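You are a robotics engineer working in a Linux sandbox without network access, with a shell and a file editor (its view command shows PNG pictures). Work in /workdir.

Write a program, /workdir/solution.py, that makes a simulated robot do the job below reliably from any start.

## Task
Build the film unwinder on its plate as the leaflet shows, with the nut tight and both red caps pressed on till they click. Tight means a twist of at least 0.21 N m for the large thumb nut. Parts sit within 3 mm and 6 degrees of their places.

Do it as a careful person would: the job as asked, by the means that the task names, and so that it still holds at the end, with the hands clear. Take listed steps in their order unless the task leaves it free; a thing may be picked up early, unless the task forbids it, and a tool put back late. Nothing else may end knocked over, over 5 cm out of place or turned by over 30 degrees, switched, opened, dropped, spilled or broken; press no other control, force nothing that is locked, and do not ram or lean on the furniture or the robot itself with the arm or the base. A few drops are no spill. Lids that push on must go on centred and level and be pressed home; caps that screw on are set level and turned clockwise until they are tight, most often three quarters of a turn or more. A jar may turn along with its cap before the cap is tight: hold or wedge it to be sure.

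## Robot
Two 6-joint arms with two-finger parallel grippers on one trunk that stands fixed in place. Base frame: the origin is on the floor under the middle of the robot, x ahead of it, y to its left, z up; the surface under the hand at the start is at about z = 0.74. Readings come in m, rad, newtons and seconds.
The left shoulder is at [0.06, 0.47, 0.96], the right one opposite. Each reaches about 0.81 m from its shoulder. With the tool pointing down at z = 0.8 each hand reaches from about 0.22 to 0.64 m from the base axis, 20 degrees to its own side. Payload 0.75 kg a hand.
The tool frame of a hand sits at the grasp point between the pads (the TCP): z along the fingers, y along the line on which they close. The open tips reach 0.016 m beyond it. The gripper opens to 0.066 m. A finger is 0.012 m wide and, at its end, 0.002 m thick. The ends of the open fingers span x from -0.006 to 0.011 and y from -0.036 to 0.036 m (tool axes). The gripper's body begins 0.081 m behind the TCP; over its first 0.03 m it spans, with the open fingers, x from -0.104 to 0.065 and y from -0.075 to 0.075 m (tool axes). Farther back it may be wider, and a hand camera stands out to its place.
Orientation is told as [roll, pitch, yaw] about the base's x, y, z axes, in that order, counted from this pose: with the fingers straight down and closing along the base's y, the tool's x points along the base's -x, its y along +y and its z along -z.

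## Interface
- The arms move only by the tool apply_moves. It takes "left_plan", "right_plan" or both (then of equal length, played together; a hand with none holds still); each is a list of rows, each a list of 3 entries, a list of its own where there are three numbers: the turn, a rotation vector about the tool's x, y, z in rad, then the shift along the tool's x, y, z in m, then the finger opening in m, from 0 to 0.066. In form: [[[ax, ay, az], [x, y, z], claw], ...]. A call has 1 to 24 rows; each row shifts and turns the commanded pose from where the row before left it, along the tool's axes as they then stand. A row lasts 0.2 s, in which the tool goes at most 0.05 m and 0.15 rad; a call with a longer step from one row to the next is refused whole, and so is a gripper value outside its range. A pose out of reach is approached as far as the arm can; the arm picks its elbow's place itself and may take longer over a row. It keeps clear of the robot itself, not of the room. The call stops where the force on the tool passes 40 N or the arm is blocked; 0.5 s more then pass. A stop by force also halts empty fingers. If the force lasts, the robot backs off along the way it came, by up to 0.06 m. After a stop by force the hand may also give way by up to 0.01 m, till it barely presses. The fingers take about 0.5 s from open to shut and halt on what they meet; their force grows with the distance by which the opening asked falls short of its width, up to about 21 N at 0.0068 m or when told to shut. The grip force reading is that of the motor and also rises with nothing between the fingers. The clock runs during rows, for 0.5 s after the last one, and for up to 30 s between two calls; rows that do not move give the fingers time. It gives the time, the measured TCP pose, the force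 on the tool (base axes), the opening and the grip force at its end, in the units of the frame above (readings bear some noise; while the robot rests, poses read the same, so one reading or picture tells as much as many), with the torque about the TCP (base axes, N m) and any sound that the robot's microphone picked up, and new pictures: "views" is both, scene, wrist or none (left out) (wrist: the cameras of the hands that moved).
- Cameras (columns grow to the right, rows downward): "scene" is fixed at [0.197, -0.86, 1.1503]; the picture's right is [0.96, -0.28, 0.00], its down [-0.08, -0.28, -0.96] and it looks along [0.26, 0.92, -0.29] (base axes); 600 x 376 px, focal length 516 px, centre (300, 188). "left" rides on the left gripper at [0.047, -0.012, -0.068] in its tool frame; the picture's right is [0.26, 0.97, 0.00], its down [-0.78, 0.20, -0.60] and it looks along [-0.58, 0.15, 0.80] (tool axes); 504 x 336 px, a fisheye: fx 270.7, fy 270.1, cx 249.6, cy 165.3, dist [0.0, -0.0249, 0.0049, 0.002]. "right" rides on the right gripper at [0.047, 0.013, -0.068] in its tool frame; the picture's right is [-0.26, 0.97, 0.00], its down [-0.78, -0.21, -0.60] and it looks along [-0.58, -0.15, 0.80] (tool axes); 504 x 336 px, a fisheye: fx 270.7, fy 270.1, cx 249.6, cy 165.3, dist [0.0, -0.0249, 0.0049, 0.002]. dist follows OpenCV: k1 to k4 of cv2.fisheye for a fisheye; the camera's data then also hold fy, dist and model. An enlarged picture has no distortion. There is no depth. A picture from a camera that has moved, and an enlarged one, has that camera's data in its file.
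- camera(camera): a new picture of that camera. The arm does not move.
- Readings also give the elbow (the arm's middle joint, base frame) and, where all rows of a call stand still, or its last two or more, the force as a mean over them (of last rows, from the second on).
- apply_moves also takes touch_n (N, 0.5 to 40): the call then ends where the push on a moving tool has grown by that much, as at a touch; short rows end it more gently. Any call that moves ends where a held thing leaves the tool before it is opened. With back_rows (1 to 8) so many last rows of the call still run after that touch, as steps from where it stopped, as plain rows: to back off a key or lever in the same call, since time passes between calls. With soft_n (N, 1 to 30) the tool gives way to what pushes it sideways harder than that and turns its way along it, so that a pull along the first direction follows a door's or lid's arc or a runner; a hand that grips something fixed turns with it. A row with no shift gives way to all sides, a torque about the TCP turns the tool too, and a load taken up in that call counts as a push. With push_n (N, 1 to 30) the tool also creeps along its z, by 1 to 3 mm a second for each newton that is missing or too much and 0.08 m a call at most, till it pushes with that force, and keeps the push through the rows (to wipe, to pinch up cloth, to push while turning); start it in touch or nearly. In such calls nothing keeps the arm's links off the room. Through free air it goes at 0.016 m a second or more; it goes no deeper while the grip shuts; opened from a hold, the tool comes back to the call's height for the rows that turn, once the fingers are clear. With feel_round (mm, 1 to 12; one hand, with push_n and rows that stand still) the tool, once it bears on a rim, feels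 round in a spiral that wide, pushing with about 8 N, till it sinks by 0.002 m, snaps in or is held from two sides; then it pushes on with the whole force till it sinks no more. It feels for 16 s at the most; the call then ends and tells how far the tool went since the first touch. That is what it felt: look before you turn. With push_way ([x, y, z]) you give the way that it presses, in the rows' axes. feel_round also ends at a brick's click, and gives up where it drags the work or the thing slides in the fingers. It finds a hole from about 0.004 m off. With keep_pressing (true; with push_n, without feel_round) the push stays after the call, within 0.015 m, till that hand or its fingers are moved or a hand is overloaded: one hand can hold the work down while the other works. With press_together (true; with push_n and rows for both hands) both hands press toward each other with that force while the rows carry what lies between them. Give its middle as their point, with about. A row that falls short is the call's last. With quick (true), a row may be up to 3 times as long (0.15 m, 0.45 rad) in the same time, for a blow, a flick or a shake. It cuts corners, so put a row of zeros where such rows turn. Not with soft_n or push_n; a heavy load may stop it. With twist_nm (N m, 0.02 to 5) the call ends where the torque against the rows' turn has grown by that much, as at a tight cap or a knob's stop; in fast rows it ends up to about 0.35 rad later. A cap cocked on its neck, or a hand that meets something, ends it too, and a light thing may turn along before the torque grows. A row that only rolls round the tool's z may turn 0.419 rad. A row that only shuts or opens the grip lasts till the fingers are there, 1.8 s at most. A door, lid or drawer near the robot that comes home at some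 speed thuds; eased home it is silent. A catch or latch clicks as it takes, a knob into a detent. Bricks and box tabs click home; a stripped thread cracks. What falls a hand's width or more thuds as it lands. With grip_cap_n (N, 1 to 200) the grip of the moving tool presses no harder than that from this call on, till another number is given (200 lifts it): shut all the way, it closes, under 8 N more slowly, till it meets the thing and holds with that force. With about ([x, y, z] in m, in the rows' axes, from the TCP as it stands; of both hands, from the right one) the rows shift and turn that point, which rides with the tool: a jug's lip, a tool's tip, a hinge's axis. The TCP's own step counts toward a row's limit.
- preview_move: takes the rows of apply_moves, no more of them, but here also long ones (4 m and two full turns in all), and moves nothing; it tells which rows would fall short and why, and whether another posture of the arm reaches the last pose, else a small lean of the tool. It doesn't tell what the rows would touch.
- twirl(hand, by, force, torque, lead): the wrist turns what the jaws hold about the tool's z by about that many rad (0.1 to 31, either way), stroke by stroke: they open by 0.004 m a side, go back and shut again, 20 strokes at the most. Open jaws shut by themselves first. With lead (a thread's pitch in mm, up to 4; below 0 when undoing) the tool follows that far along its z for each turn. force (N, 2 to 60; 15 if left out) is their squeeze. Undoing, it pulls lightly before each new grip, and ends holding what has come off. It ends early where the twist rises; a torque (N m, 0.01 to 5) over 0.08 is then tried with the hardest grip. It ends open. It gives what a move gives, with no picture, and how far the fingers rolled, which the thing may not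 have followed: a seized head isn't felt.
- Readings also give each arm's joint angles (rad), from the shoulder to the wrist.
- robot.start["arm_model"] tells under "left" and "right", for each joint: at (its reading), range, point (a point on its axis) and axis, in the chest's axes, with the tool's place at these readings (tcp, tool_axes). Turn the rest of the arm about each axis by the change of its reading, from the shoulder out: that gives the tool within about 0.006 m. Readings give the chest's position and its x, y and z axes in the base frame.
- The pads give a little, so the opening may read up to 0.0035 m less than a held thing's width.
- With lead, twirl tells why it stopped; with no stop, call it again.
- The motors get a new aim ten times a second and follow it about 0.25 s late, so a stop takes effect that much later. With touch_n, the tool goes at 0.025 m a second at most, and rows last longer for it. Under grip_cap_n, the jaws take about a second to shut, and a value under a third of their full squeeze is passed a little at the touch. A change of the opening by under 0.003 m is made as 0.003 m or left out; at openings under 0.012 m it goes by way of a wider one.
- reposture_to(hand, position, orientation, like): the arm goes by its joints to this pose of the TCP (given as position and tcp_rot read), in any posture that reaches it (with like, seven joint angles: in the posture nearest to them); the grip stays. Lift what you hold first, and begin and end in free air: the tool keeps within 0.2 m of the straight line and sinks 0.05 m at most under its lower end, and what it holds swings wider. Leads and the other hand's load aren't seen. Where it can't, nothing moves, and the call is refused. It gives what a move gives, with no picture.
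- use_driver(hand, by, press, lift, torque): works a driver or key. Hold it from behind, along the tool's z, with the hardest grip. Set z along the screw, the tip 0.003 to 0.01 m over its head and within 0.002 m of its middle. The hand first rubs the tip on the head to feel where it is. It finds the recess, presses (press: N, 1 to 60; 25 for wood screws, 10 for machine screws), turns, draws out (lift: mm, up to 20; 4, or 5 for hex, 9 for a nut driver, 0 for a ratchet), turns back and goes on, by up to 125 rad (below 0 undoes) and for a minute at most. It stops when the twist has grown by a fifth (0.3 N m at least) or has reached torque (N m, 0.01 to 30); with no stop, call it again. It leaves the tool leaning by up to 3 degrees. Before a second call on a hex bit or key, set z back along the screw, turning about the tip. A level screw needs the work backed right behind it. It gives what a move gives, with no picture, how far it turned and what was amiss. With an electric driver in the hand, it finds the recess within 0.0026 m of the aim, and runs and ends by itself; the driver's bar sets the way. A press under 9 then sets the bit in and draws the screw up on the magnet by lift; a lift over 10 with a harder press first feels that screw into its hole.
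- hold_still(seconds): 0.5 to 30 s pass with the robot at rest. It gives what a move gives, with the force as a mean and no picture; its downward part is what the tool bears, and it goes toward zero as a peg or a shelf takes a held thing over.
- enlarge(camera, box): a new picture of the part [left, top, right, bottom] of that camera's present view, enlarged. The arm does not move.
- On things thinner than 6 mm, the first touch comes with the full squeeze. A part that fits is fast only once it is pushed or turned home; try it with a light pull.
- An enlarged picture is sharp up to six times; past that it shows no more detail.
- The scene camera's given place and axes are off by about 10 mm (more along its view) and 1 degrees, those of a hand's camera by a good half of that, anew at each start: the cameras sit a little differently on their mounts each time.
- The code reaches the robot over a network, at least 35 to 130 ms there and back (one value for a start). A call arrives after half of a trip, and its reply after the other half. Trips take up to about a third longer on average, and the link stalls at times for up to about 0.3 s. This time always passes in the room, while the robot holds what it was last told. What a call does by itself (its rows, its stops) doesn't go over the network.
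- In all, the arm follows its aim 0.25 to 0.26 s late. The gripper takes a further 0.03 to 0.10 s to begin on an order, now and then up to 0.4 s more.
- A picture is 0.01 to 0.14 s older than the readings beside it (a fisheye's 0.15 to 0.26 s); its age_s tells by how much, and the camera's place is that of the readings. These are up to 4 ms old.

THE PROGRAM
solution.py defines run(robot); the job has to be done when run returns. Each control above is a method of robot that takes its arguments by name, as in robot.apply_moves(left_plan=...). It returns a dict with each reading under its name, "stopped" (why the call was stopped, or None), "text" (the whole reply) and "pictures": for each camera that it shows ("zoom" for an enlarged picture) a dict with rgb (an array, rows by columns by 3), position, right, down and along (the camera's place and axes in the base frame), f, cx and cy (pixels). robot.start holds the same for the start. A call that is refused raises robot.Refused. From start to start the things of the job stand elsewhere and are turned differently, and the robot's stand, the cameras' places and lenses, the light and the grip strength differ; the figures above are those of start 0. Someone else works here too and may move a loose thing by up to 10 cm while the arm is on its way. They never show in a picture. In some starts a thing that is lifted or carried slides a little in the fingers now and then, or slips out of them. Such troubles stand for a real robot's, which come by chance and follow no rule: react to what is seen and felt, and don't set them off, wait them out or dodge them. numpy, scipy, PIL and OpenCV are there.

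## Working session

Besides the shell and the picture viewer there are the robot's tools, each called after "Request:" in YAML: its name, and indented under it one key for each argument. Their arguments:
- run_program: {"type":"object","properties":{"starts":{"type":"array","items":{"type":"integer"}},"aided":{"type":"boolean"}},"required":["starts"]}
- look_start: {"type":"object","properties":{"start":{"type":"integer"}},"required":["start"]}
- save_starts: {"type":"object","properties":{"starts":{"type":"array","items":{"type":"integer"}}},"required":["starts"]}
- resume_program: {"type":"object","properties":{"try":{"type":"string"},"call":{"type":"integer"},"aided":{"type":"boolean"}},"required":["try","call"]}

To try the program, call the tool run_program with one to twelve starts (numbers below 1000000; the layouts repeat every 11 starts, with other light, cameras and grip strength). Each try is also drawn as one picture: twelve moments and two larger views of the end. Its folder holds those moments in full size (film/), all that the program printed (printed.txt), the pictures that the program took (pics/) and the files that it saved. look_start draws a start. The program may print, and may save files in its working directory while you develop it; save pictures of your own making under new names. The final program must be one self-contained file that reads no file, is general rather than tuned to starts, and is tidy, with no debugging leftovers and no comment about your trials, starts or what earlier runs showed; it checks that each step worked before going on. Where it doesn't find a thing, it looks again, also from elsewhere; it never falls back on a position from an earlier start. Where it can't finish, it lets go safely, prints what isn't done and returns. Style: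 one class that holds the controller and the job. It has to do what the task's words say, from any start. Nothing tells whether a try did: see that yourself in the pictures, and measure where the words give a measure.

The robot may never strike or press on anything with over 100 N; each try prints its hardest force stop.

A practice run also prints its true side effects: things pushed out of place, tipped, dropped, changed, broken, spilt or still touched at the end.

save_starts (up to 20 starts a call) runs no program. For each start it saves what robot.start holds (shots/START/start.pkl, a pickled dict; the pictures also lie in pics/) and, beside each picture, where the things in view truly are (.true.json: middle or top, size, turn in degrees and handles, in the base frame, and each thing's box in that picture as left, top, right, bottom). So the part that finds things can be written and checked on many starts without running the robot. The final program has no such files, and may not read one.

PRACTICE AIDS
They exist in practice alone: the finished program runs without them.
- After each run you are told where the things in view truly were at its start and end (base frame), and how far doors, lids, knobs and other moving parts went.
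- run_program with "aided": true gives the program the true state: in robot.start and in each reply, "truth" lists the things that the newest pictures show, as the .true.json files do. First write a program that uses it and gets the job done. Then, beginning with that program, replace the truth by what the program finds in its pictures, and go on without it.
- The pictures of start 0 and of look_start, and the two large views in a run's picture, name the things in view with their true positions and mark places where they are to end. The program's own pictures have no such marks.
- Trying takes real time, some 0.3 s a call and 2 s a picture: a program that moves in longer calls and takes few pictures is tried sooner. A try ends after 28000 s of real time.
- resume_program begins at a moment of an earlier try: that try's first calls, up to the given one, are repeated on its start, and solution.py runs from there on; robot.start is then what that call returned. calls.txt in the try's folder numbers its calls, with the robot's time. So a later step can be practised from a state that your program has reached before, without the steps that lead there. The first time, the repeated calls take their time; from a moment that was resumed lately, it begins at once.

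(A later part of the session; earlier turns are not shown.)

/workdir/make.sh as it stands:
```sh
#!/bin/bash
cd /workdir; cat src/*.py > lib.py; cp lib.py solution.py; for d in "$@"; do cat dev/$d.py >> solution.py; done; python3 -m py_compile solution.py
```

```bash
cd /workdir && cat src/g_job.py src/h_hand.py
```

```text
    # ----------------------------------------------------------------------------------------------- survey

    def look_at(self, arm, place, radius):
        """A close picture of a place."""
        local = carried(inverse(self.tool(arm) @ self.true_mount(arm, arm.calibration)), place)
        middle = FISHEYE_CENTRE + FISHEYE_FOCAL * np.arctan2(np.hypot(*local[:2]), local[2]) * unit(local[:2])
        half = min(FISHEYE_FOCAL * np.arctan2(radius, np.linalg.norm(local)), 200)
        middle = np.clip(middle, 30, 2 * FISHEYE_CENTRE - 30)
        room = np.minimum(np.minimum(middle, 2 * FISHEYE_CENTRE - middle), half)
        return self.look(arm, np.r_[middle - room, middle + room])

    def hidden(self, view, points, but=None):
        """Which points the fingers, or parts other than the given one, hide in a view."""
        hidden = behind_fingers(view, points)
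        for part in self.parts:
            if part is not but and part.frame is not None:
                to_part = inverse(view.tool @ part.held if part is view.arm.load else part.frame)
                hidden |= behind_part(part.kind, carried(to_part, view.camera[:3, 3]), carried(to_part, points), 1.5 * MM)
        return hidden

    def rise(self, arm, height):
        """Straight up, unless the tool is that high already."""
        tool = self.tool(arm)
        if tool[2, 3] < height - 5 * MM:
            self.glide(arm, [raised(tool, height - tool[2, 3])])

    def park(self, arm):
        if not arm.parked:
            self.rise(arm, 0.93)
            self.glide(arm, [pose((0.27, 0.35 * arm.side, 1.0), tool_axes(-0.4 * arm.side, 0))], 0.045)
            arm.parked = True

    def engage(self, arm):
        """Clears the bench for one arm."""
        for other in self.arms.values():
            if other is not arm:
                self.park(other)
        arm.parked = False

    def overview(self, shift):
        """Pictures of the whole bench from both hands."""
        views = []
        for arm in sorted(self.arms.values(), key=lambda each: each.parked):
            self.rise(arm, 0.93)
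            for x, lean in ((0.3, 0.0), (0.44, 0.1)):
                place = (x + shift[0], 0.15 * arm.side - 0.05 + shift[1], 1.04)
                self.glide(arm, [pose(place, tool_axes(-0.1 * arm.side, lean))], 0.045, FULL_OPENING)
                views.append(self.look(arm, (70, 0, 430, 200)))
            arm.parked = False
        return views

    def locate_plate(self, views):
        """Finds the plate's outline in the overview, and from close by which way round it lies."""
        for view in views:
            self.sight_fingers(view)
        score, guess, view = max((find_plate(self.locate(view), BENCH_AREA) + (view,) for view in views),
                                 key=lambda each: each[0])
        if score < 0.5:
            return False
        guess = self.fit_plate(view, guess, (16, 8, 4)).frame
        for arm in sorted(self.arms.values(), key=lambda each: np.linalg.norm(guess[:3, 3] - each.shoulder)):
            view = self.view_plate(arm, guess, *PLATE_VIEWS[0])
            frame, side = find_black_mark(view, self.fit_plate(view, guess, (40, 20, 10, 5, 3)).frame)
            if frame is not None:
                self.black_side = side
                self.plate = turned_to(np.r_[frame[:2, 3], TABLE + PLATE_THICKNESS], bearing(frame[:3, 0]))
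                if self.sight_plate(view, frame, (8, 4, 3)):
                    return True
                self.plate = self.black_side = None
        return False

    def view_plate(self, arm, plate, turn, lean, height, opening):
        self.engage(arm)
        axes = tool_axes(bearing(plate[:3, 3] - arm.shoulder) + turn, lean)
        sight = unit(axes @ (-0.22, 0, 1))
        goal = holding(arm.mount[:3, 3], axes, plate[:3, 3] + sight * (height + 0.06 - plate[2, 3]) / sight[2])
        self.glide(arm, [raised(goal, height - goal[2, 3])], opening=opening)
        view = self.look(arm, (85, 0, 415, 240))
        self.sight_fingers(view)
        return view

    def calibrate_arm(self, arm):
        views = []
        for posture in PLATE_VIEWS + PLATE_VIEWS:
            view = self.view_plate(arm, self.plate, *posture)
            if self.sight_plate(view, self.plate, (40, 20, 10, 5, 3)):
                views.append(view)
            if len(views) == len(PLATE_VIEWS):
                return views
        raise Mishap(f"the {arm.hand} arm could not be calibrated on the plate")

    def take_stock(self, views):
        """Finds the loose parts in the views, and maps what else stands on the bench."""
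        views = [self.locate(view) for view in views]
        loose = [part for part in self.parts if not part.fitted]
        found = []
        for part in loose:
            part.frame = None
            if all(kind is not part.kind for _, _, kind in found):
                found += [(score, frame, part.kind) for score, frame in find_parts(views, part.kind, BENCH_AREA)]

        def merit(score, frame, kind):
            doubts = sum(each is kind and np.linalg.norm((at - frame[:3, 3])[:2]) < 15 * MM for each, at in self.mistaken)
            return (score + 4 * kind.radius) / (1 + doubts)

        for _, frame, kind in sorted(found, key=lambda each: -merit(*each)):
            place = frame[:3, 3]
            wanting = [part for part in loose if part.kind is kind and part.frame is None]
            taken = [(part.frame[:3, 3], max(part.kind.radius, kind.radius)) for part in self.parts if part.frame is not None]
            if (wanting and place[0] > PLATFORM_EDGE and not self.on_plate(place)
                    and all(np.linalg.norm((place - at)[:2]) > radius for at, radius in taken)):
                wanting[0].frame = frame
        self.clutter = np.full(bench_map(views[0], BENCH_AREA, TABLE, CELL)[1].shape, TABLE, np.float32)
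        known = cv2.dilate(self.heights(), disc_of(10 * MM)) > TABLE + MM
        self.clutter = clutter_heights(views, known)

    def on_plate(self, place):
        return (np.abs(carried(inverse(self.plate), place)[:2]) < PLATE_HALF).all()

    def heights(self, but=None, post=None):
        """A map of how high things stand, without one part and the post that it goes on."""
        heights = self.clutter.copy()
        heights[:cell_of((PLATFORM_EDGE - 4 * MM, 0))[0]] = PLATFORM_TOP
        corners = carried(self.plate, np.array([(-1, -1, 0), (1, -1, 0), (1, 1, 0), (-1, 1, 0)]) * (*PLATE_HALF, 0))
        cv2.fillConvexPoly(heights, np.int32(cell_of(corners)[::-1]).T.copy(), float(self.plate[2, 3]))
        for at, top in [(SPINDLE_AT, SPINDLE_TOP)] + [(at, POST_TOP) for at in POSTS_AT]:
            if at != post:
                add_cylinder(heights, carried(self.plate, (*at, 0)), 5 * MM, self.plate[2, 3] + top)
        for part in self.parts:
            if part is not but and part.frame is not None and not (part.fitted and part.post == post):
                for radius, _, top in part.kind.solid:
                    add_cylinder(heights, part.frame[:3, 3], radius, part.frame[2, 3] + top)
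        return heights

    def survey(self):
        """Finds the plate and the parts, and calibrates both arms."""
        for shift in SURVEY_SHIFTS:
            views = self.overview(shift)
            if self.locate_plate(views):
                break
        else:
            raise Mishap("the plate was not found")
        for arm in sorted(self.arms.values(), key=lambda each: each.parked):
            views += self.calibrate_arm(arm)
        black, white = POSTS_AT[self.black_side], POSTS_AT[1 - self.black_side]
        steps = [(WASHER, SPINDLE_AT, 0), (HUB, SPINDLE_AT, 8), (ROLL, SPINDLE_AT, 11), (DISC, SPINDLE_AT, 41),
                 (NUT, SPINDLE_AT, 63.5), (WHITE_ROLLER, white, 0), (BLACK_ROLLER, black, 0),
                 (CAP, white, 45), (CAP, black, 45)]
        self.parts = [SimpleNamespace(kind=kind, post=post, level=level * MM, frame=None, held=None, way=None,
                                      fastened=False, fitted=False) for kind, post, level in steps]
        self.take_stock(views)

    # --------------------------------------------------------------------------------------------- handling

    def seat(self, part, level=None):
        """The place on a part's post at a level over the plate; without one, where the part is to come to rest."""
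        return carried(self.plate, (*part.post, part.level if level is None else level))

    def from_seat(self, part, frame):
        """How far a frame lies beside a part's seat, and how far above."""
        offset = frame[:3, 3] - self.seat(part)
        return np.linalg.norm(offset[:2]), offset[2]

    def costs(self, part, place, post=None):
        top = self.plate[2, 3] + SPINDLE_TOP + 8 * MM if post else CARRY_HEIGHT
        return grip_costs(self.arms.values(), part.kind, place, max(top - place[2], 0), self.heights(part, post))

    def free_places(self, part):
        room = cv2.distanceTransform(np.uint8(self.heights(part) < TABLE + MM), cv2.DIST_L2, 5) * CELL
        places = np.array([(x, y, TABLE) for x in np.arange(0.29, 0.5, 0.02) for y in np.arange(-0.3, 0.21, 0.02)])
        places = places[room[cell_of(places)] > part.kind.radius + 15 * MM]
        return places[::len(places) // 30 + 1]

    def plan(self, part):
        """How to take a part to its seat or, if no one grip reaches both, to a free place on the way."""
        taking, leaving = self.costs(part, part.frame[:3, 3]), self.costs(part, self.seat(part), part.post)
        if part.kind is NUT:
            leaving = {way: np.max([np.roll(row, shift) for shift in range(7)], axis=0) for way, row in leaving.items()}
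        best = best_transfer(taking, leaving)
        best.stop = None
        if best.cost > RELAY_COST:
            for stop in self.free_places(part):
                between = self.costs(part, stop)
                first = best_transfer(taking, between)
                first.cost, first.stop = first.cost + best_transfer(between, leaving).cost + RELAY_COST / 2, stop
                best = min(best, first, key=lambda each: each.cost)
        if not np.isfinite(best.cost):
            self.doubt(part, "is out of reach")
        return best

    def doubt(self, part, reason):
        self.mistaken.append((part.kind, part.frame[:3, 3]))
        part.frame = None
        raise Mishap(f"the {part.kind.name} {reason}")

    def lower(self, arm, goal, point, step, slack=0.0):
        """Lowers the tool onto the goal, steering a point of it on the way. False if it meets something first.

        Sideways misses within the slack are left alone: there a post does the guiding.
        The lowest pose is kept as the arm's touch.
        """
        free, easy = [FRICTION_PUSH] * 2, arm.aim
        for _ in range(40):
            miss, arm.touch = self.miss(arm, goal, point), self.tool(arm)
            if miss[2] > -0.5 * MM:
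                return True
            off = np.linalg.norm(miss[:2]) + 1e-9
            down = min(step, max(-0.5 * miss[2], 1.5 * MM))
            self.correct(arm, np.r_[0.6 * miss[:2] * max(1 - slack / off, 0), -down, 0.6 * miss[3:]], point)
            push = self.force(arm)[2] - np.median(free)
            sank = self.miss(arm, goal, point)[2] - miss[2] > 0.5 * down
            if push > (2.5 * TOUCH if sank else TOUCH):
                break
            if sank and push < TOUCH:
                free.append(self.force(arm)[2])
                easy = arm.aim
        arm.touch = self.tool(arm)
        self.send(arm, [easy])
        return False

    def peck(self, arm, goal, point):
        """Lifts a part off what it touched, sets it down again over the goal and rubs it round. True if it sinks."""
        easy, way, level = arm.aim, arm.way, carried(arm.touch, point)[2]
        over = np.r_[self.miss(arm, goal, point)[:2], level - carried(self.tool(arm), point)[2]]
        shifts = [(over[2] + 3 * MM) * UP] + [over + height * MM * UP for height in (3, 3, 1, -1, -2)]
        shifts += list(arc_edge(over - 3 * MM * UP, 0.9 * MM, 8, None)[0]) + [over - 3 * MM * UP]
        self.follow(arm, [arm.angles + self.fine_step(arm, shift, point) for shift in shifts])
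        if carried(self.tool(arm), point)[2] < level - 1.2 * MM:
            return True
        self.send(arm, [easy])
        arm.way = way
        return False

    def best_fit(self, view, part, guesses, spread, span):
        """The best fit of a part from a number of guesses; a very good one ends the search."""
        fits = []
        for guess, reach in [(guess, reach) for guess in guesses for reach in (span, 0)]:
            fits.append(fit_part(view, part.kind, guess, spread, reach, lambda points: self.hidden(view, points, part)))
            if fits[-1].share > 0.83:
                break
        fit = max(fits, key=lambda each: each.share * min(each.count, 60))
        return fit.frame if fit.share > 0.6 and fit.count > 35 else None

    def measure(self, arm, part):
        """Finds a standing part in a close picture, to a fraction of a millimetre."""
        kind, (x, y) = part.kind, part.frame[:2, 3]
        view = self.look_at(arm, carried(part.frame, (0, 0, kind.height / 2)), kind.radius + kind.height / 2 + 25 * MM)
        found = find_parts([view], kind, (x - 0.09, x + 0.09, y - 0.09, y + 0.09))
        guesses = [part.frame] + [frame for _, frame in found if np.linalg.norm(frame[:2, 3] - (x, y)) < 0.03]
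        frame = self.best_fit(view, part, guesses, [0.01, 0.01, 0.003, 0.015, 0.015, 0.001], 10 * MM)
        if frame is None:
            self.doubt(part, "is not where it was seen")
        part.frame = pose(frame[:3, 3])

    def inspect(self, arm, part, level):
        """Looks for a part on its post, first near a level. True if it is there."""
        kind = part.kind
        view = self.look_at(arm, self.seat(part, level + kind.height / 2), kind.radius + kind.height / 2 + 25 * MM)
        levels = [level, *np.arange(part.level, self.top_of(part) + MM, 7 * MM)]
        part.frame = self.best_fit(view, part, [pose(self.seat(part, each)) for each in levels],
                                   [0.002, 0.002, 0.004, 0.05, 0.05, 0.001], 5 * MM)
        return self.on_post(part)

    def on_post(self, part):
        return part.frame is not None and self.from_seat(part, part.frame)[0] < 5 * MM

    @staticmethod
    def top_of(part):
        return SPINDLE_TOP if part.post == SPINDLE_AT else POST_TOP

    def approach(self, arm, part, grip, heading):
        """Measures a part from just above, and goes down round it with open fingers."""
        pad, over = (0, 0, TIP_Z), part.kind.depth + 22 * MM

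        def goal(height=0.0):
            return turned_to(part.frame[:3, 3] + height * UP, heading) @ grip

        self.engage(arm)
        self.rise(arm, TRAVEL_HEIGHT)
        self.glide(arm, [goal(max(TRAVEL_HEIGHT - goal()[2, 3], over + 15 * MM))], 0.045, finger_gap(part.kind))
        self.glide(arm, [goal(over + 8 * MM)])
        self.settle(arm, goal(over), pad, 3 * MM, 4 * MM, 4 * MM)
        self.measure(arm, part)
        self.settle(arm, goal(over - 8 * MM), pad, 1.5 * MM, 3 * MM, 8 * MM)
        self.lower(arm, goal(), pad, 6 * MM)
        if self.miss(arm, goal(), pad)[2] < -3 * MM:
            raise Mishap(f"the fingers met something at the {part.kind.name}")
        self.settle(arm, goal(), pad, 1.0 * MM, 3 * MM, 3 * MM, 4)

    def grip(self, arm, part, grip, heading):
        self.set_opening(arm, part.kind.width - SQUEEZE)
        arm.load, part.held = part, inverse(self.tool(arm)) @ turned_to(part.frame[:3, 3], heading)
        part.held[1, 3] = inverse(grip)[1, 3]
        self.check_hold(arm)

    def holds(self, arm):
        return abs(self.width(arm) + 1.5 * MM - arm.load.kind.width) < 3 * MM

    def check_hold(self, arm):
        if not self.holds(arm):
            raise Mishap(f"the {arm.load.kind.name} is not held")

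    def held_frame(self, arm):
        return self.tool(arm) @ arm.load.held

    def lift(self, arm, height=CARRY_HEIGHT):
        """Raises the held part's foot to a height."""
        self.rise(arm, self.tool(arm)[2, 3] + height - self.held_frame(arm)[2, 3])
        self.check_hold(arm)

    def gauge(self, arm):
        """Measures how the part sits between the fingers. False if it can't be made out."""
        part, kind = arm.load, arm.load.kind
        view = self.look_at(arm, carried(self.held_frame(arm), (0, 0, kind.height / 2)),
                            kind.radius + kind.height / 2 + 12 * MM)
        self.check_hold(arm)
        pad = pose((np.mean(TIP_X), 0, TIP_Z - 4 * MM))
        slides = [pose((x * MM, 0, z * MM), rotation([0, turn, 0])) for x, z, turn in SLIDES]
        frame = self.best_fit(view, part, [view.tool @ pad @ slide @ inverse(pad) @ part.held for slide in slides],
                              [0.003] * 3 + [0.06, 0.06, 0.001], 4 * MM)
        if frame is not None:
            part.held = inverse(view.tool) @ frame
        return frame is not None

    def carrying(self, arm, place, heading):
        """The tool pose that stands the held part upright at a place."""
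        return turned_to(place, heading) @ inverse(arm.load.held)

    def carry(self, arm, place, heading):
        self.glide(arm, [self.carrying(arm, np.r_[place[:2], max(CARRY_HEIGHT, place[2])], heading)])
        if place[2] < CARRY_HEIGHT - 0.03:
            self.glide(arm, [self.carrying(arm, place + 8 * MM * UP, heading)])
        self.settle(arm, self.carrying(arm, place, heading), arm.load.held[:3, 3], 2 * MM, 4 * MM, 5 * MM)
        self.check_hold(arm)

    def let_go(self, arm):
        part, arm.load = arm.load, None
        part.frame = pose((self.tool(arm) @ part.held)[:3, 3])
        self.set_opening(arm, finger_gap(part.kind) - 2 * MM)

    def withdraw(self, arm):
        tool = self.tool(arm)
        self.glide(arm, [raised(tool, 8 * MM), raised(tool, 30 * MM)], 0.01)

    def put_down(self, arm, place, heading):
        self.carry(arm, place + 15 * MM * UP, heading)
        self.gauge(arm)
        self.lower(arm, self.carrying(arm, place - 15 * MM * UP, heading), arm.load.held[:3, 3], 4 * MM)
        self.let_go(arm)
        self.withdraw(arm)

    def thread_on(self, arm, part, heading):
        """Lowers the held part over its post until it rests at its level."""
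        hover = self.top_of(part) + 13 * MM
        for _ in range(3):
            self.lift(arm, self.seat(part, hover)[2])
            self.carry(arm, self.seat(part, hover), heading)
            self.sight_plate(self.look_at(arm, self.plate[:3, 3], 0.13), self.plate, (8, 4, 3))
            if not self.gauge(arm):
                raise Mishap(f"the {part.kind.name} sits badly in the fingers")
            self.settle(arm, self.carrying(arm, self.seat(part, hover), heading), part.held[:3, 3], MM, 10 * MM, 7 * MM, 6)
            if self.work_down(arm, part, heading):
                return
        raise Mishap(f"the {part.kind.name} does not go on")

    def work_down(self, arm, part, heading):
        """Lowers a part past the post's tip and shoulder, pecking round where it catches. True at its level."""
        foot, deepest = part.held[:3, 3], part.level - 4 * MM
        guided = max(self.top_of(part) - 18 * MM, deepest)

        def over(axis, level):
            return self.carrying(arm, np.r_[axis[:2], self.plate[2, 3] + level], heading)

        for index in range(PECKS):
            axis = self.seat(part) + rotation(2.4 * index * UP) @ (0.8 * MM * np.sqrt(max(index - 1, 0)), 0, 0)
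            if index == 0 or self.peck(arm, over(axis, 0), foot):
                if self.lower(arm, over(axis, guided), foot, 2.5 * MM, 0.2 * MM):
                    self.lower(arm, over(self.held_frame(arm)[:3, 3], deepest), foot, 5 * MM, MM)
                self.check_hold(arm)
                beside, above = self.from_seat(part, arm.touch @ part.held)
                if above < (5 if part.kind is CAP else 2.5) * MM:
                    return beside < 5 * MM
        return False
```

```bash
cd /workdir && cat src/i_fast.py dev/log.py L.sh ed.py
```

```text
    # -------------------------------------------------------------------------------------------- fastening

    def snapped(self, since):
        return any(word in sound for sound in self.sounds[since:] for word in ("snap", "click"))

    def press_cap(self, arm, since):
        """Pushes the held cap down, step by step, until it is heard to click. False if it doesn't."""
        easy = arm.aim
        for _ in range(20):
            if self.snapped(since) or self.force(arm)[2] > CAP_PUSH:
                break
            self.correct(arm, np.r_[-1.5 * MM * UP, 0, 0, 0], arm.load.held[:3, 3])
        self.send(arm, [easy])
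        return self.snapped(since)

    def start_nut(self, arm, nut, heading):
        """Turns the held nut into the thread, keeping it centred and lightly pressed."""
        foot, place = nut.held[:3, 3], self.seat(nut, self.held_frame(arm)[2, 3] - self.plate[2, 3])
        for turned in np.arange(0.1, 0.95, 0.1):
            miss = self.miss(arm, self.carrying(arm, place, heading - turned), foot)
            miss[2] = np.clip((self.force(arm)[2] - FRICTION_PUSH - 3) * 0.25 * MM, -1.5 * MM, 1.5 * MM)
            self.correct(arm, miss * (0.6, 0.6, 1, 1, 1, 1), foot)

    def swing(self, arm, place, grip, first, last):
        """Turns the hand about the spindle from one heading to another."""
        headings = np.linspace(first, last, int(abs(first - last) / 0.098) + 2)[1:]
        self.glide(arm, [turned_to(place, heading) @ grip for heading in headings])

    def wring(self, arm, place, grip, stroke):
        """One stroke in short steps. Gives the twists felt, and ends early once they show that the nut is tight."""
        twists = []
        headings = np.linspace(stroke.first, stroke.last, int((stroke.first - stroke.last) / 0.15) + 2)
        for first, last in zip(headings, headings[1:]):
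            self.swing(arm, place, grip, first, last)
            twists.append(self.twist(arm))
            if twists[-1] > HARD or np.sum(np.array(twists) > FIRM) > 2:
                break
        return np.array(twists), last

    def tighten(self, nut):
        """Runs the nut down stroke by stroke, measuring it between them, until it is down and tight."""
        stroke = best_stroke(self.costs(nut, self.seat(nut, NUT_SEAT), nut.post))
        arm, grip, pad = self.arms[stroke.hand], grip_pose(NUT, stroke.lean, 0), (0, 0, TIP_Z)
        advance = PITCH * (stroke.first - stroke.last) / (2 * np.pi)
        self.approach(arm, nut, grip, stroke.first)
        levels, felt = [], []
        while len(levels) < 20 * MM / advance:
            levels.append(nut.frame[2, 3] - self.plate[2, 3])
            place, heading = self.seat(nut, levels[-1]), stroke.last
            self.grip(arm, nut, grip, stroke.first)
            if levels[-1] > NUT_SEAT + advance + 0.8 * MM:
                self.swing(arm, place - MM * UP, grip, stroke.first, stroke.last)
            else:
                twists, heading = self.wring(arm, place, grip, stroke)
                felt += list(twists[twists > TIGHT])
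            self.let_go(arm)
            if len(felt) > 7 or len(felt) and (max(felt) > HARD or sorted(felt)[-3:][0] > FIRM and len(felt) > 2):
                return self.withdraw(arm)
            self.swing(arm, place, grip, heading, stroke.first)
            self.settle(arm, turned_to(place, stroke.first) @ grip, pad, 1.5 * MM, 3 * MM, 4 * MM, 4)
            if not self.inspect(arm, nut, levels[-1]):
                raise Mishap("the thumb nut left the spindle")
        raise Mishap("the thumb nut does not get tight")

    # ---------------------------------------------------------------------------------------------- the job

    def search(self, part):
        """Looks for a part on its post, then over the whole bench from several places."""
        if part.held is not None:
            arm = min(self.arms.values(), key=lambda each: np.linalg.norm(self.seat(part) - each.shoulder))
            self.view_plate(arm, self.plate, *PLATE_VIEWS[0])
            if self.inspect(arm, part, part.level):
                return
        self.searches += 1
        self.take_stock(self.overview(SURVEY_SHIFTS[self.searches % len(SURVEY_SHIFTS)]))
        if part.frame is None:
            raise Mishap(f"the {part.kind.name} was not found")

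    def mount(self, part):
        """Takes a part to its post, or to a free place on the way there."""
        plan = self.plan(part)
        arm, grip = self.arms[plan.hand], grip_pose(part.kind, plan.lean, plan.side)
        self.approach(arm, part, grip, plan.taking)
        self.grip(arm, part, grip, plan.taking)
        part.way = plan.hand, plan.lean, plan.side
        self.lift(arm)
        if plan.stop is not None:
            return self.put_down(arm, plan.stop, plan.leaving)
        since = len(self.sounds)
        self.thread_on(arm, part, plan.leaving)
        if part.kind is NUT:
            self.start_nut(arm, part, plan.leaving)
        elif part.kind is CAP and not self.press_cap(arm, since):
            raise Mishap("the red cap did not click")
        self.let_go(arm)
        self.withdraw(arm)
        part.fastened = part.kind is not NUT
        if not self.inspect(arm, part, part.level):
            raise Mishap(f"the {part.kind.name} is not seen on its post")

    def advance(self, part):
        """Does what a part needs next, and notes whether it is then fitted."""
        if part.frame is None:
            self.search(part)
        elif part.kind is NUT and self.on_post(part):
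            self.tighten(part)
            part.fitted = True
        elif self.on_post(part) and self.from_seat(part, part.frame)[1] < 2.5 * MM and (part.fastened or part.kind is not CAP):
            part.frame, part.fitted = pose(self.seat(part)), True
        else:
            self.mount(part)

    def recover(self):
        """Frees both hands after a mishap: what they still hold is put down, and they go up into free air."""
        for arm in self.arms.values():
            part = arm.load
            if part is not None:
                beside, above = self.from_seat(part, self.held_frame(arm))
                if not self.holds(arm):
                    self.let_go(arm)
                    part.frame = None
                elif beside < 3 * MM and above < MM and (part.kind is not CAP or part.fastened):
                    self.let_go(arm)
                else:
                    self.lift(arm)
                    self.regain(arm)
                    rows = [(self.costs(part, place)[part.way], place) for place in self.free_places(part)]
                    row, place = min(rows, key=lambda each: each[0].min())
                    self.put_down(arm, place, HEADINGS[row.argmin()])
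            self.rise(arm, TRAVEL_HEIGHT + 0.02)
            self.regain(arm)

    def persist(self, step, done):
        """Repeats a step until it is done, recovering from mishaps. Gives up after too many of them."""
        mishaps = []
        for _ in range(4 * MISHAPS):
            try:
                if mishaps and mishaps[-1]:
                    self.recover()
                    mishaps.append(None)
                if done():
                    return
                step()
            except Mishap as mishap:
                print(f"Mishap: {mishap}")
                mishaps.append(mishap)
                if sum(map(bool, mishaps)) >= MISHAPS:
                    break
        raise Mishap(next((str(each) for each in reversed(mishaps) if each), "no progress"))

    def build(self):
        try:
            self.persist(self.survey, lambda: self.clutter is not None)
            for part in self.parts:
                self.persist(lambda: self.advance(part), lambda: part.fitted)
            print("The film unwinder is built.")
        except Mishap as mishap:
            missing = [part.kind.name for part in self.parts if not part.fitted] or ["all parts"]
            print(f"Giving up: {mishap}. Not fitted: {', '.join(missing)}.")
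        try:
            self.persist(lambda: [self.recover()] + [self.park(arm) for arm in self.arms.values()],
                         lambda: all(arm.parked for arm in self.arms.values()))
        except Mishap as mishap:
            print(f"The hands could not be parked: {mishap}.")


def run(robot):
    UnwinderBuilder(robot).build()

import pickle, time, traceback, builtins, os
np.set_printoptions(linewidth=220, suppress=True, precision=1)
OUT = open('log.txt', 'w')
def P(*a): builtins.print(*a, file=OUT, flush=True)
def print(*a): P('>>>', NCALL[0], *a); builtins.print(NCALL[0], *a)
NCALL = [0]; KEYS = set(); VIEWS = []; TRUTH = [None]
class Counted:
    def __init__(s, r): s.r = r; s.start = r.start; s.Refused = r.Refused; KEYS.update(r.start)
    def __getattr__(s, n):
        f = getattr(s.r, n)
        def g(**k):
            NCALL[0] += 1
            out = f(**k)
            if out.get('truth'): TRUTH[0] = out['truth']
            new = [x for x in out if x not in KEYS and not any(w in x for w in ('joints allow', 'mean force', 'times; it', 'stops so far', 'truth'))]
            if new or out.get('stopped'): P('   !!', NCALL[0], n, {x: out[x] for x in new}, out.get('stopped'))
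            return out
        return g
def traced(name, show=None):
    f = getattr(UnwinderBuilder, name)
    def g(self, *a, **k):
        n0 = NCALL[0]; r = f(self, *a, **k)
        P(f'[{n0}-{NCALL[0]} t={self.reading["clock"]:.0f}] {name}', r if isinstance(r, (bool, np.bool_, float, str)) else '', show(self, r, *a, **k) if show else '')
        return r
    setattr(UnwinderBuilder, name, g)
def onp(s, p): return carried(inverse(s.plate), p) * 1e3
_correct = UnwinderBuilder.correct
def correct(self, arm, miss, point, *a, **k):
    p0 = carried(self.tool(arm), point); r = _correct(self, arm, miss, point, *a, **k); p = carried(self.tool(arm), point)
    P('      c', NCALL[0], 'ask', miss[:3] * 1e3, 'got', (p - p0) * 1e3, 'at', onp(self, p), 'F', self.force(arm), 'lead', (arm.aim - arm.angles) * 1e3, 'w %.1f' % (self.width(arm) * 1e3))
    return r
UnwinderBuilder.correct = correct
_look = UnwinderBuilder.look
def look(self, arm, box):
    v = _look(self, arm, box); v.call = NCALL[0]; VIEWS.append(v); return v
UnwinderBuilder.look = look
_fit_part = fit_part
def fit_part(view, kind, guess, *a, **k):
    f = _fit_part(view, kind, guess, *a, **k)
    if f.share * min(f.count, 60) >= getattr(view, 'best', 0): view.fit = (kind.name, guess, f.frame); view.best = f.share * min(f.count, 60)
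    P('    fit', NCALL[0], kind.name, 'share %.2f n %d' % (f.share, f.count), 'moved', gap(f.frame, guess) * 1e3, 'tilt', f.frame[:2, 2] * 1e3); return f
_fit_plate = UnwinderBuilder.fit_plate
def fit_plate(self, view, guess, spans):
    f = _fit_plate(self, view, guess, spans); P('    plate', NCALL[0], view.arm.hand, 'share %.2f n %d' % (f.share, f.count), 'moved', gap(f.frame, guess) * 1e3); return f
UnwinderBuilder.fit_plate = fit_plate
_best_stroke = best_stroke
def best_stroke(c): r = _best_stroke(c); P('stroke', {k: (np.round(v, 2) if isinstance(v, float) else v) for k, v in vars(r).items()}); return r
for n in ('settle', 'lower', 'peck'): traced(n, lambda s, r, arm, goal, point, *a, **k: s.miss(arm, goal, point) * 1e3)
traced('plan', lambda s, r, part: (part.kind.name, {k: (round(float(v), 2) if isinstance(v, float) else v) for k, v in vars(r).items()}))
traced('take_stock', lambda s, r, *a: [(p.kind.name, None if p.frame is None else np.round(p.frame[:3, 3] * 1e3).astype(int).tolist()) for p in s.parts])
traced('grip', lambda s, r, arm, *a: 'width %.1f force %.1f' % (s.width(arm) * 1e3, s.reading[arm.hand + '_grip_force']))
traced('inspect', lambda s, r, arm, part, *a: (part.kind.name, None if part.frame is None else onp(s, part.frame[:3, 3])))
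traced('work_down', lambda s, r, arm, part, *a: (part.kind.name, onp(s, s.held_frame(arm)[:3, 3])))
traced('wring', lambda s, r, *a: (r[0] * 100).round().astype(int).tolist())
traced('swing', lambda s, r, arm, place, grip, a, z: ('h %.2f' % z, onp(s, (s.tool(arm) @ inverse(grip))[:3, 3]), s.force(arm), 'tw %.2f Mz %.2f w %.1f' % (s.twist(arm), s.reading[arm.hand + '_moment'][2], s.width(arm) * 1e3)))
for n in ('thread_on', 'let_go', 'gauge', 'measure', 'survey', 'press_cap', 'start_nut', 'tighten', 'recover', 'put_down', 'search'): traced(n)
def save(b, name='state'):
    d = dict(vars(b)); d['robot'] = d['reading'] = None
    pickle.dump(d, open(f'{name}.pkl', 'wb'))
def dump():
    for v in VIEWS: v.image = np.uint8(v.image + .5); v.covers = [SimpleNamespace(kind=p.kind, frame=p.frame) for p in v.covers]
    pickle.dump(VIEWS, open('views.pkl', 'wb'))
def restore(robot, path):
    b = UnwinderBuilder.__new__(UnwinderBuilder); r, rd = Counted(robot), (robot.start if 'left_position' in robot.start else robot.hold_still(seconds=.5)); KEYS.update(rd)
    vars(b).update(pickle.load(open(path, 'rb'))); b.robot, b.reading = r, rd
    for a in b.arms.values(): b.read_joints(a)
    K = {k.name: k for k in (WASHER, HUB, ROLL, DISC, NUT, WHITE_ROLLER, BLACK_ROLLER, CAP)}
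    for p in b.parts: p.kind = K[p.kind.name]
    b.mistaken = [(K[k.name], at) for k, at in b.mistaken]
    return b
_glide = UnwinderBuilder.glide
def glide(self, arm, goals, *a, **k):
    r = _glide(self, arm, goals, *a, **k)
    P('      g', NCALL[0], arm.hand[0], 'to', goals[-1][:3, 3] * 1e3, 'miss', self.miss(arm, goals[-1], (0, 0, 0)) * 1e3, 'lead', (arm.aim - arm.angles) * 1e3, 'q3 %.2f' % arm.angles[2], 'F', self.force(arm), 'edges', np.array(arm.edges) * 1e3)
    return r
UnwinderBuilder.glide = glide
_best_fit = UnwinderBuilder.best_fit
def best_fit(self, view, part, guesses, spread, span):
    view.task = dict(kind=part.kind.name, guesses=guesses, spread=spread, span=span, others=[(p.kind.name, view.tool @ p.held if p is view.arm.load else p.frame) for p in self.parts if p is not part and p.frame is not None], seat=self.seat(part), held=part is view.arm.load)
    return _best_fit(self, view, part, guesses, spread, span)
UnwinderBuilder.best_fit = best_fit
_advance = UnwinderBuilder.advance
def advance(self, part):
    save(self, f'at{NCALL[0]}'); P('ADVANCE', NCALL[0], part.kind.name); return _advance(self, part)
UnwinderBuilder.advance = advance
def run(robot):
    try:
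        if os.path.exists('/workdir/dev/resume.txt'):
            path = open('/workdir/dev/resume.txt').read().strip(); b = restore(robot, '/workdir/runs/' + path); NCALL[0] = int(path.split('at')[-1][:-4]); b.build()
        else: UnwinderBuilder(Counted(robot)).build()
    except Exception: P(traceback.format_exc()); raise
    finally: dump()
#!/bin/bash
# L.sh run from to [width]: log lines between two call numbers
python3 - "$@" <<'PY'
import sys, re
run, a, b = sys.argv[1], int(sys.argv[2]), int(sys.argv[3]); w = int(sys.argv[4]) if len(sys.argv) > 4 else 175; n = 0
for l in open(f'/workdir/runs/{run}/log.txt'):
    m = re.match(r'\s*(?:[cg]|fit|plate|!!|>>>|ADVANCE) (\d+)', l) or re.match(r'\[\d+-(\d+)', l)
    if m: n = int(m.group(1))
    if a <= n <= b: print(re.sub(r'\[ ', '[', re.sub(r' +', ' ', l.strip().replace('array', '')))[:w])
PY
"""Helper for edits: rep(file, old, new) insists on exactly one match; cut(file, start, end, new) replaces a span."""
def rep(f, old, new):
    p = f'/workdir/src/{f}.py' if '/' not in f else f; s = open(p).read(); assert s.count(old) == 1, (f, s.count(old), old); open(p, 'w').write(s.replace(old, new))
def cut(f, start, end, new):
    p = f'/workdir/src/{f}.py' if '/' not in f else f; s = open(p).read(); assert s.count(start) == 1, (f, s.count(start), start)
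    i = s.index(start); j = s.index(end, i + 1) if end else len(s); open(p, 'w').write(s[:i] + new + s[j:])
```

```bash
cd /workdir && ./make.sh log && echo ok
```

```text
ok
```

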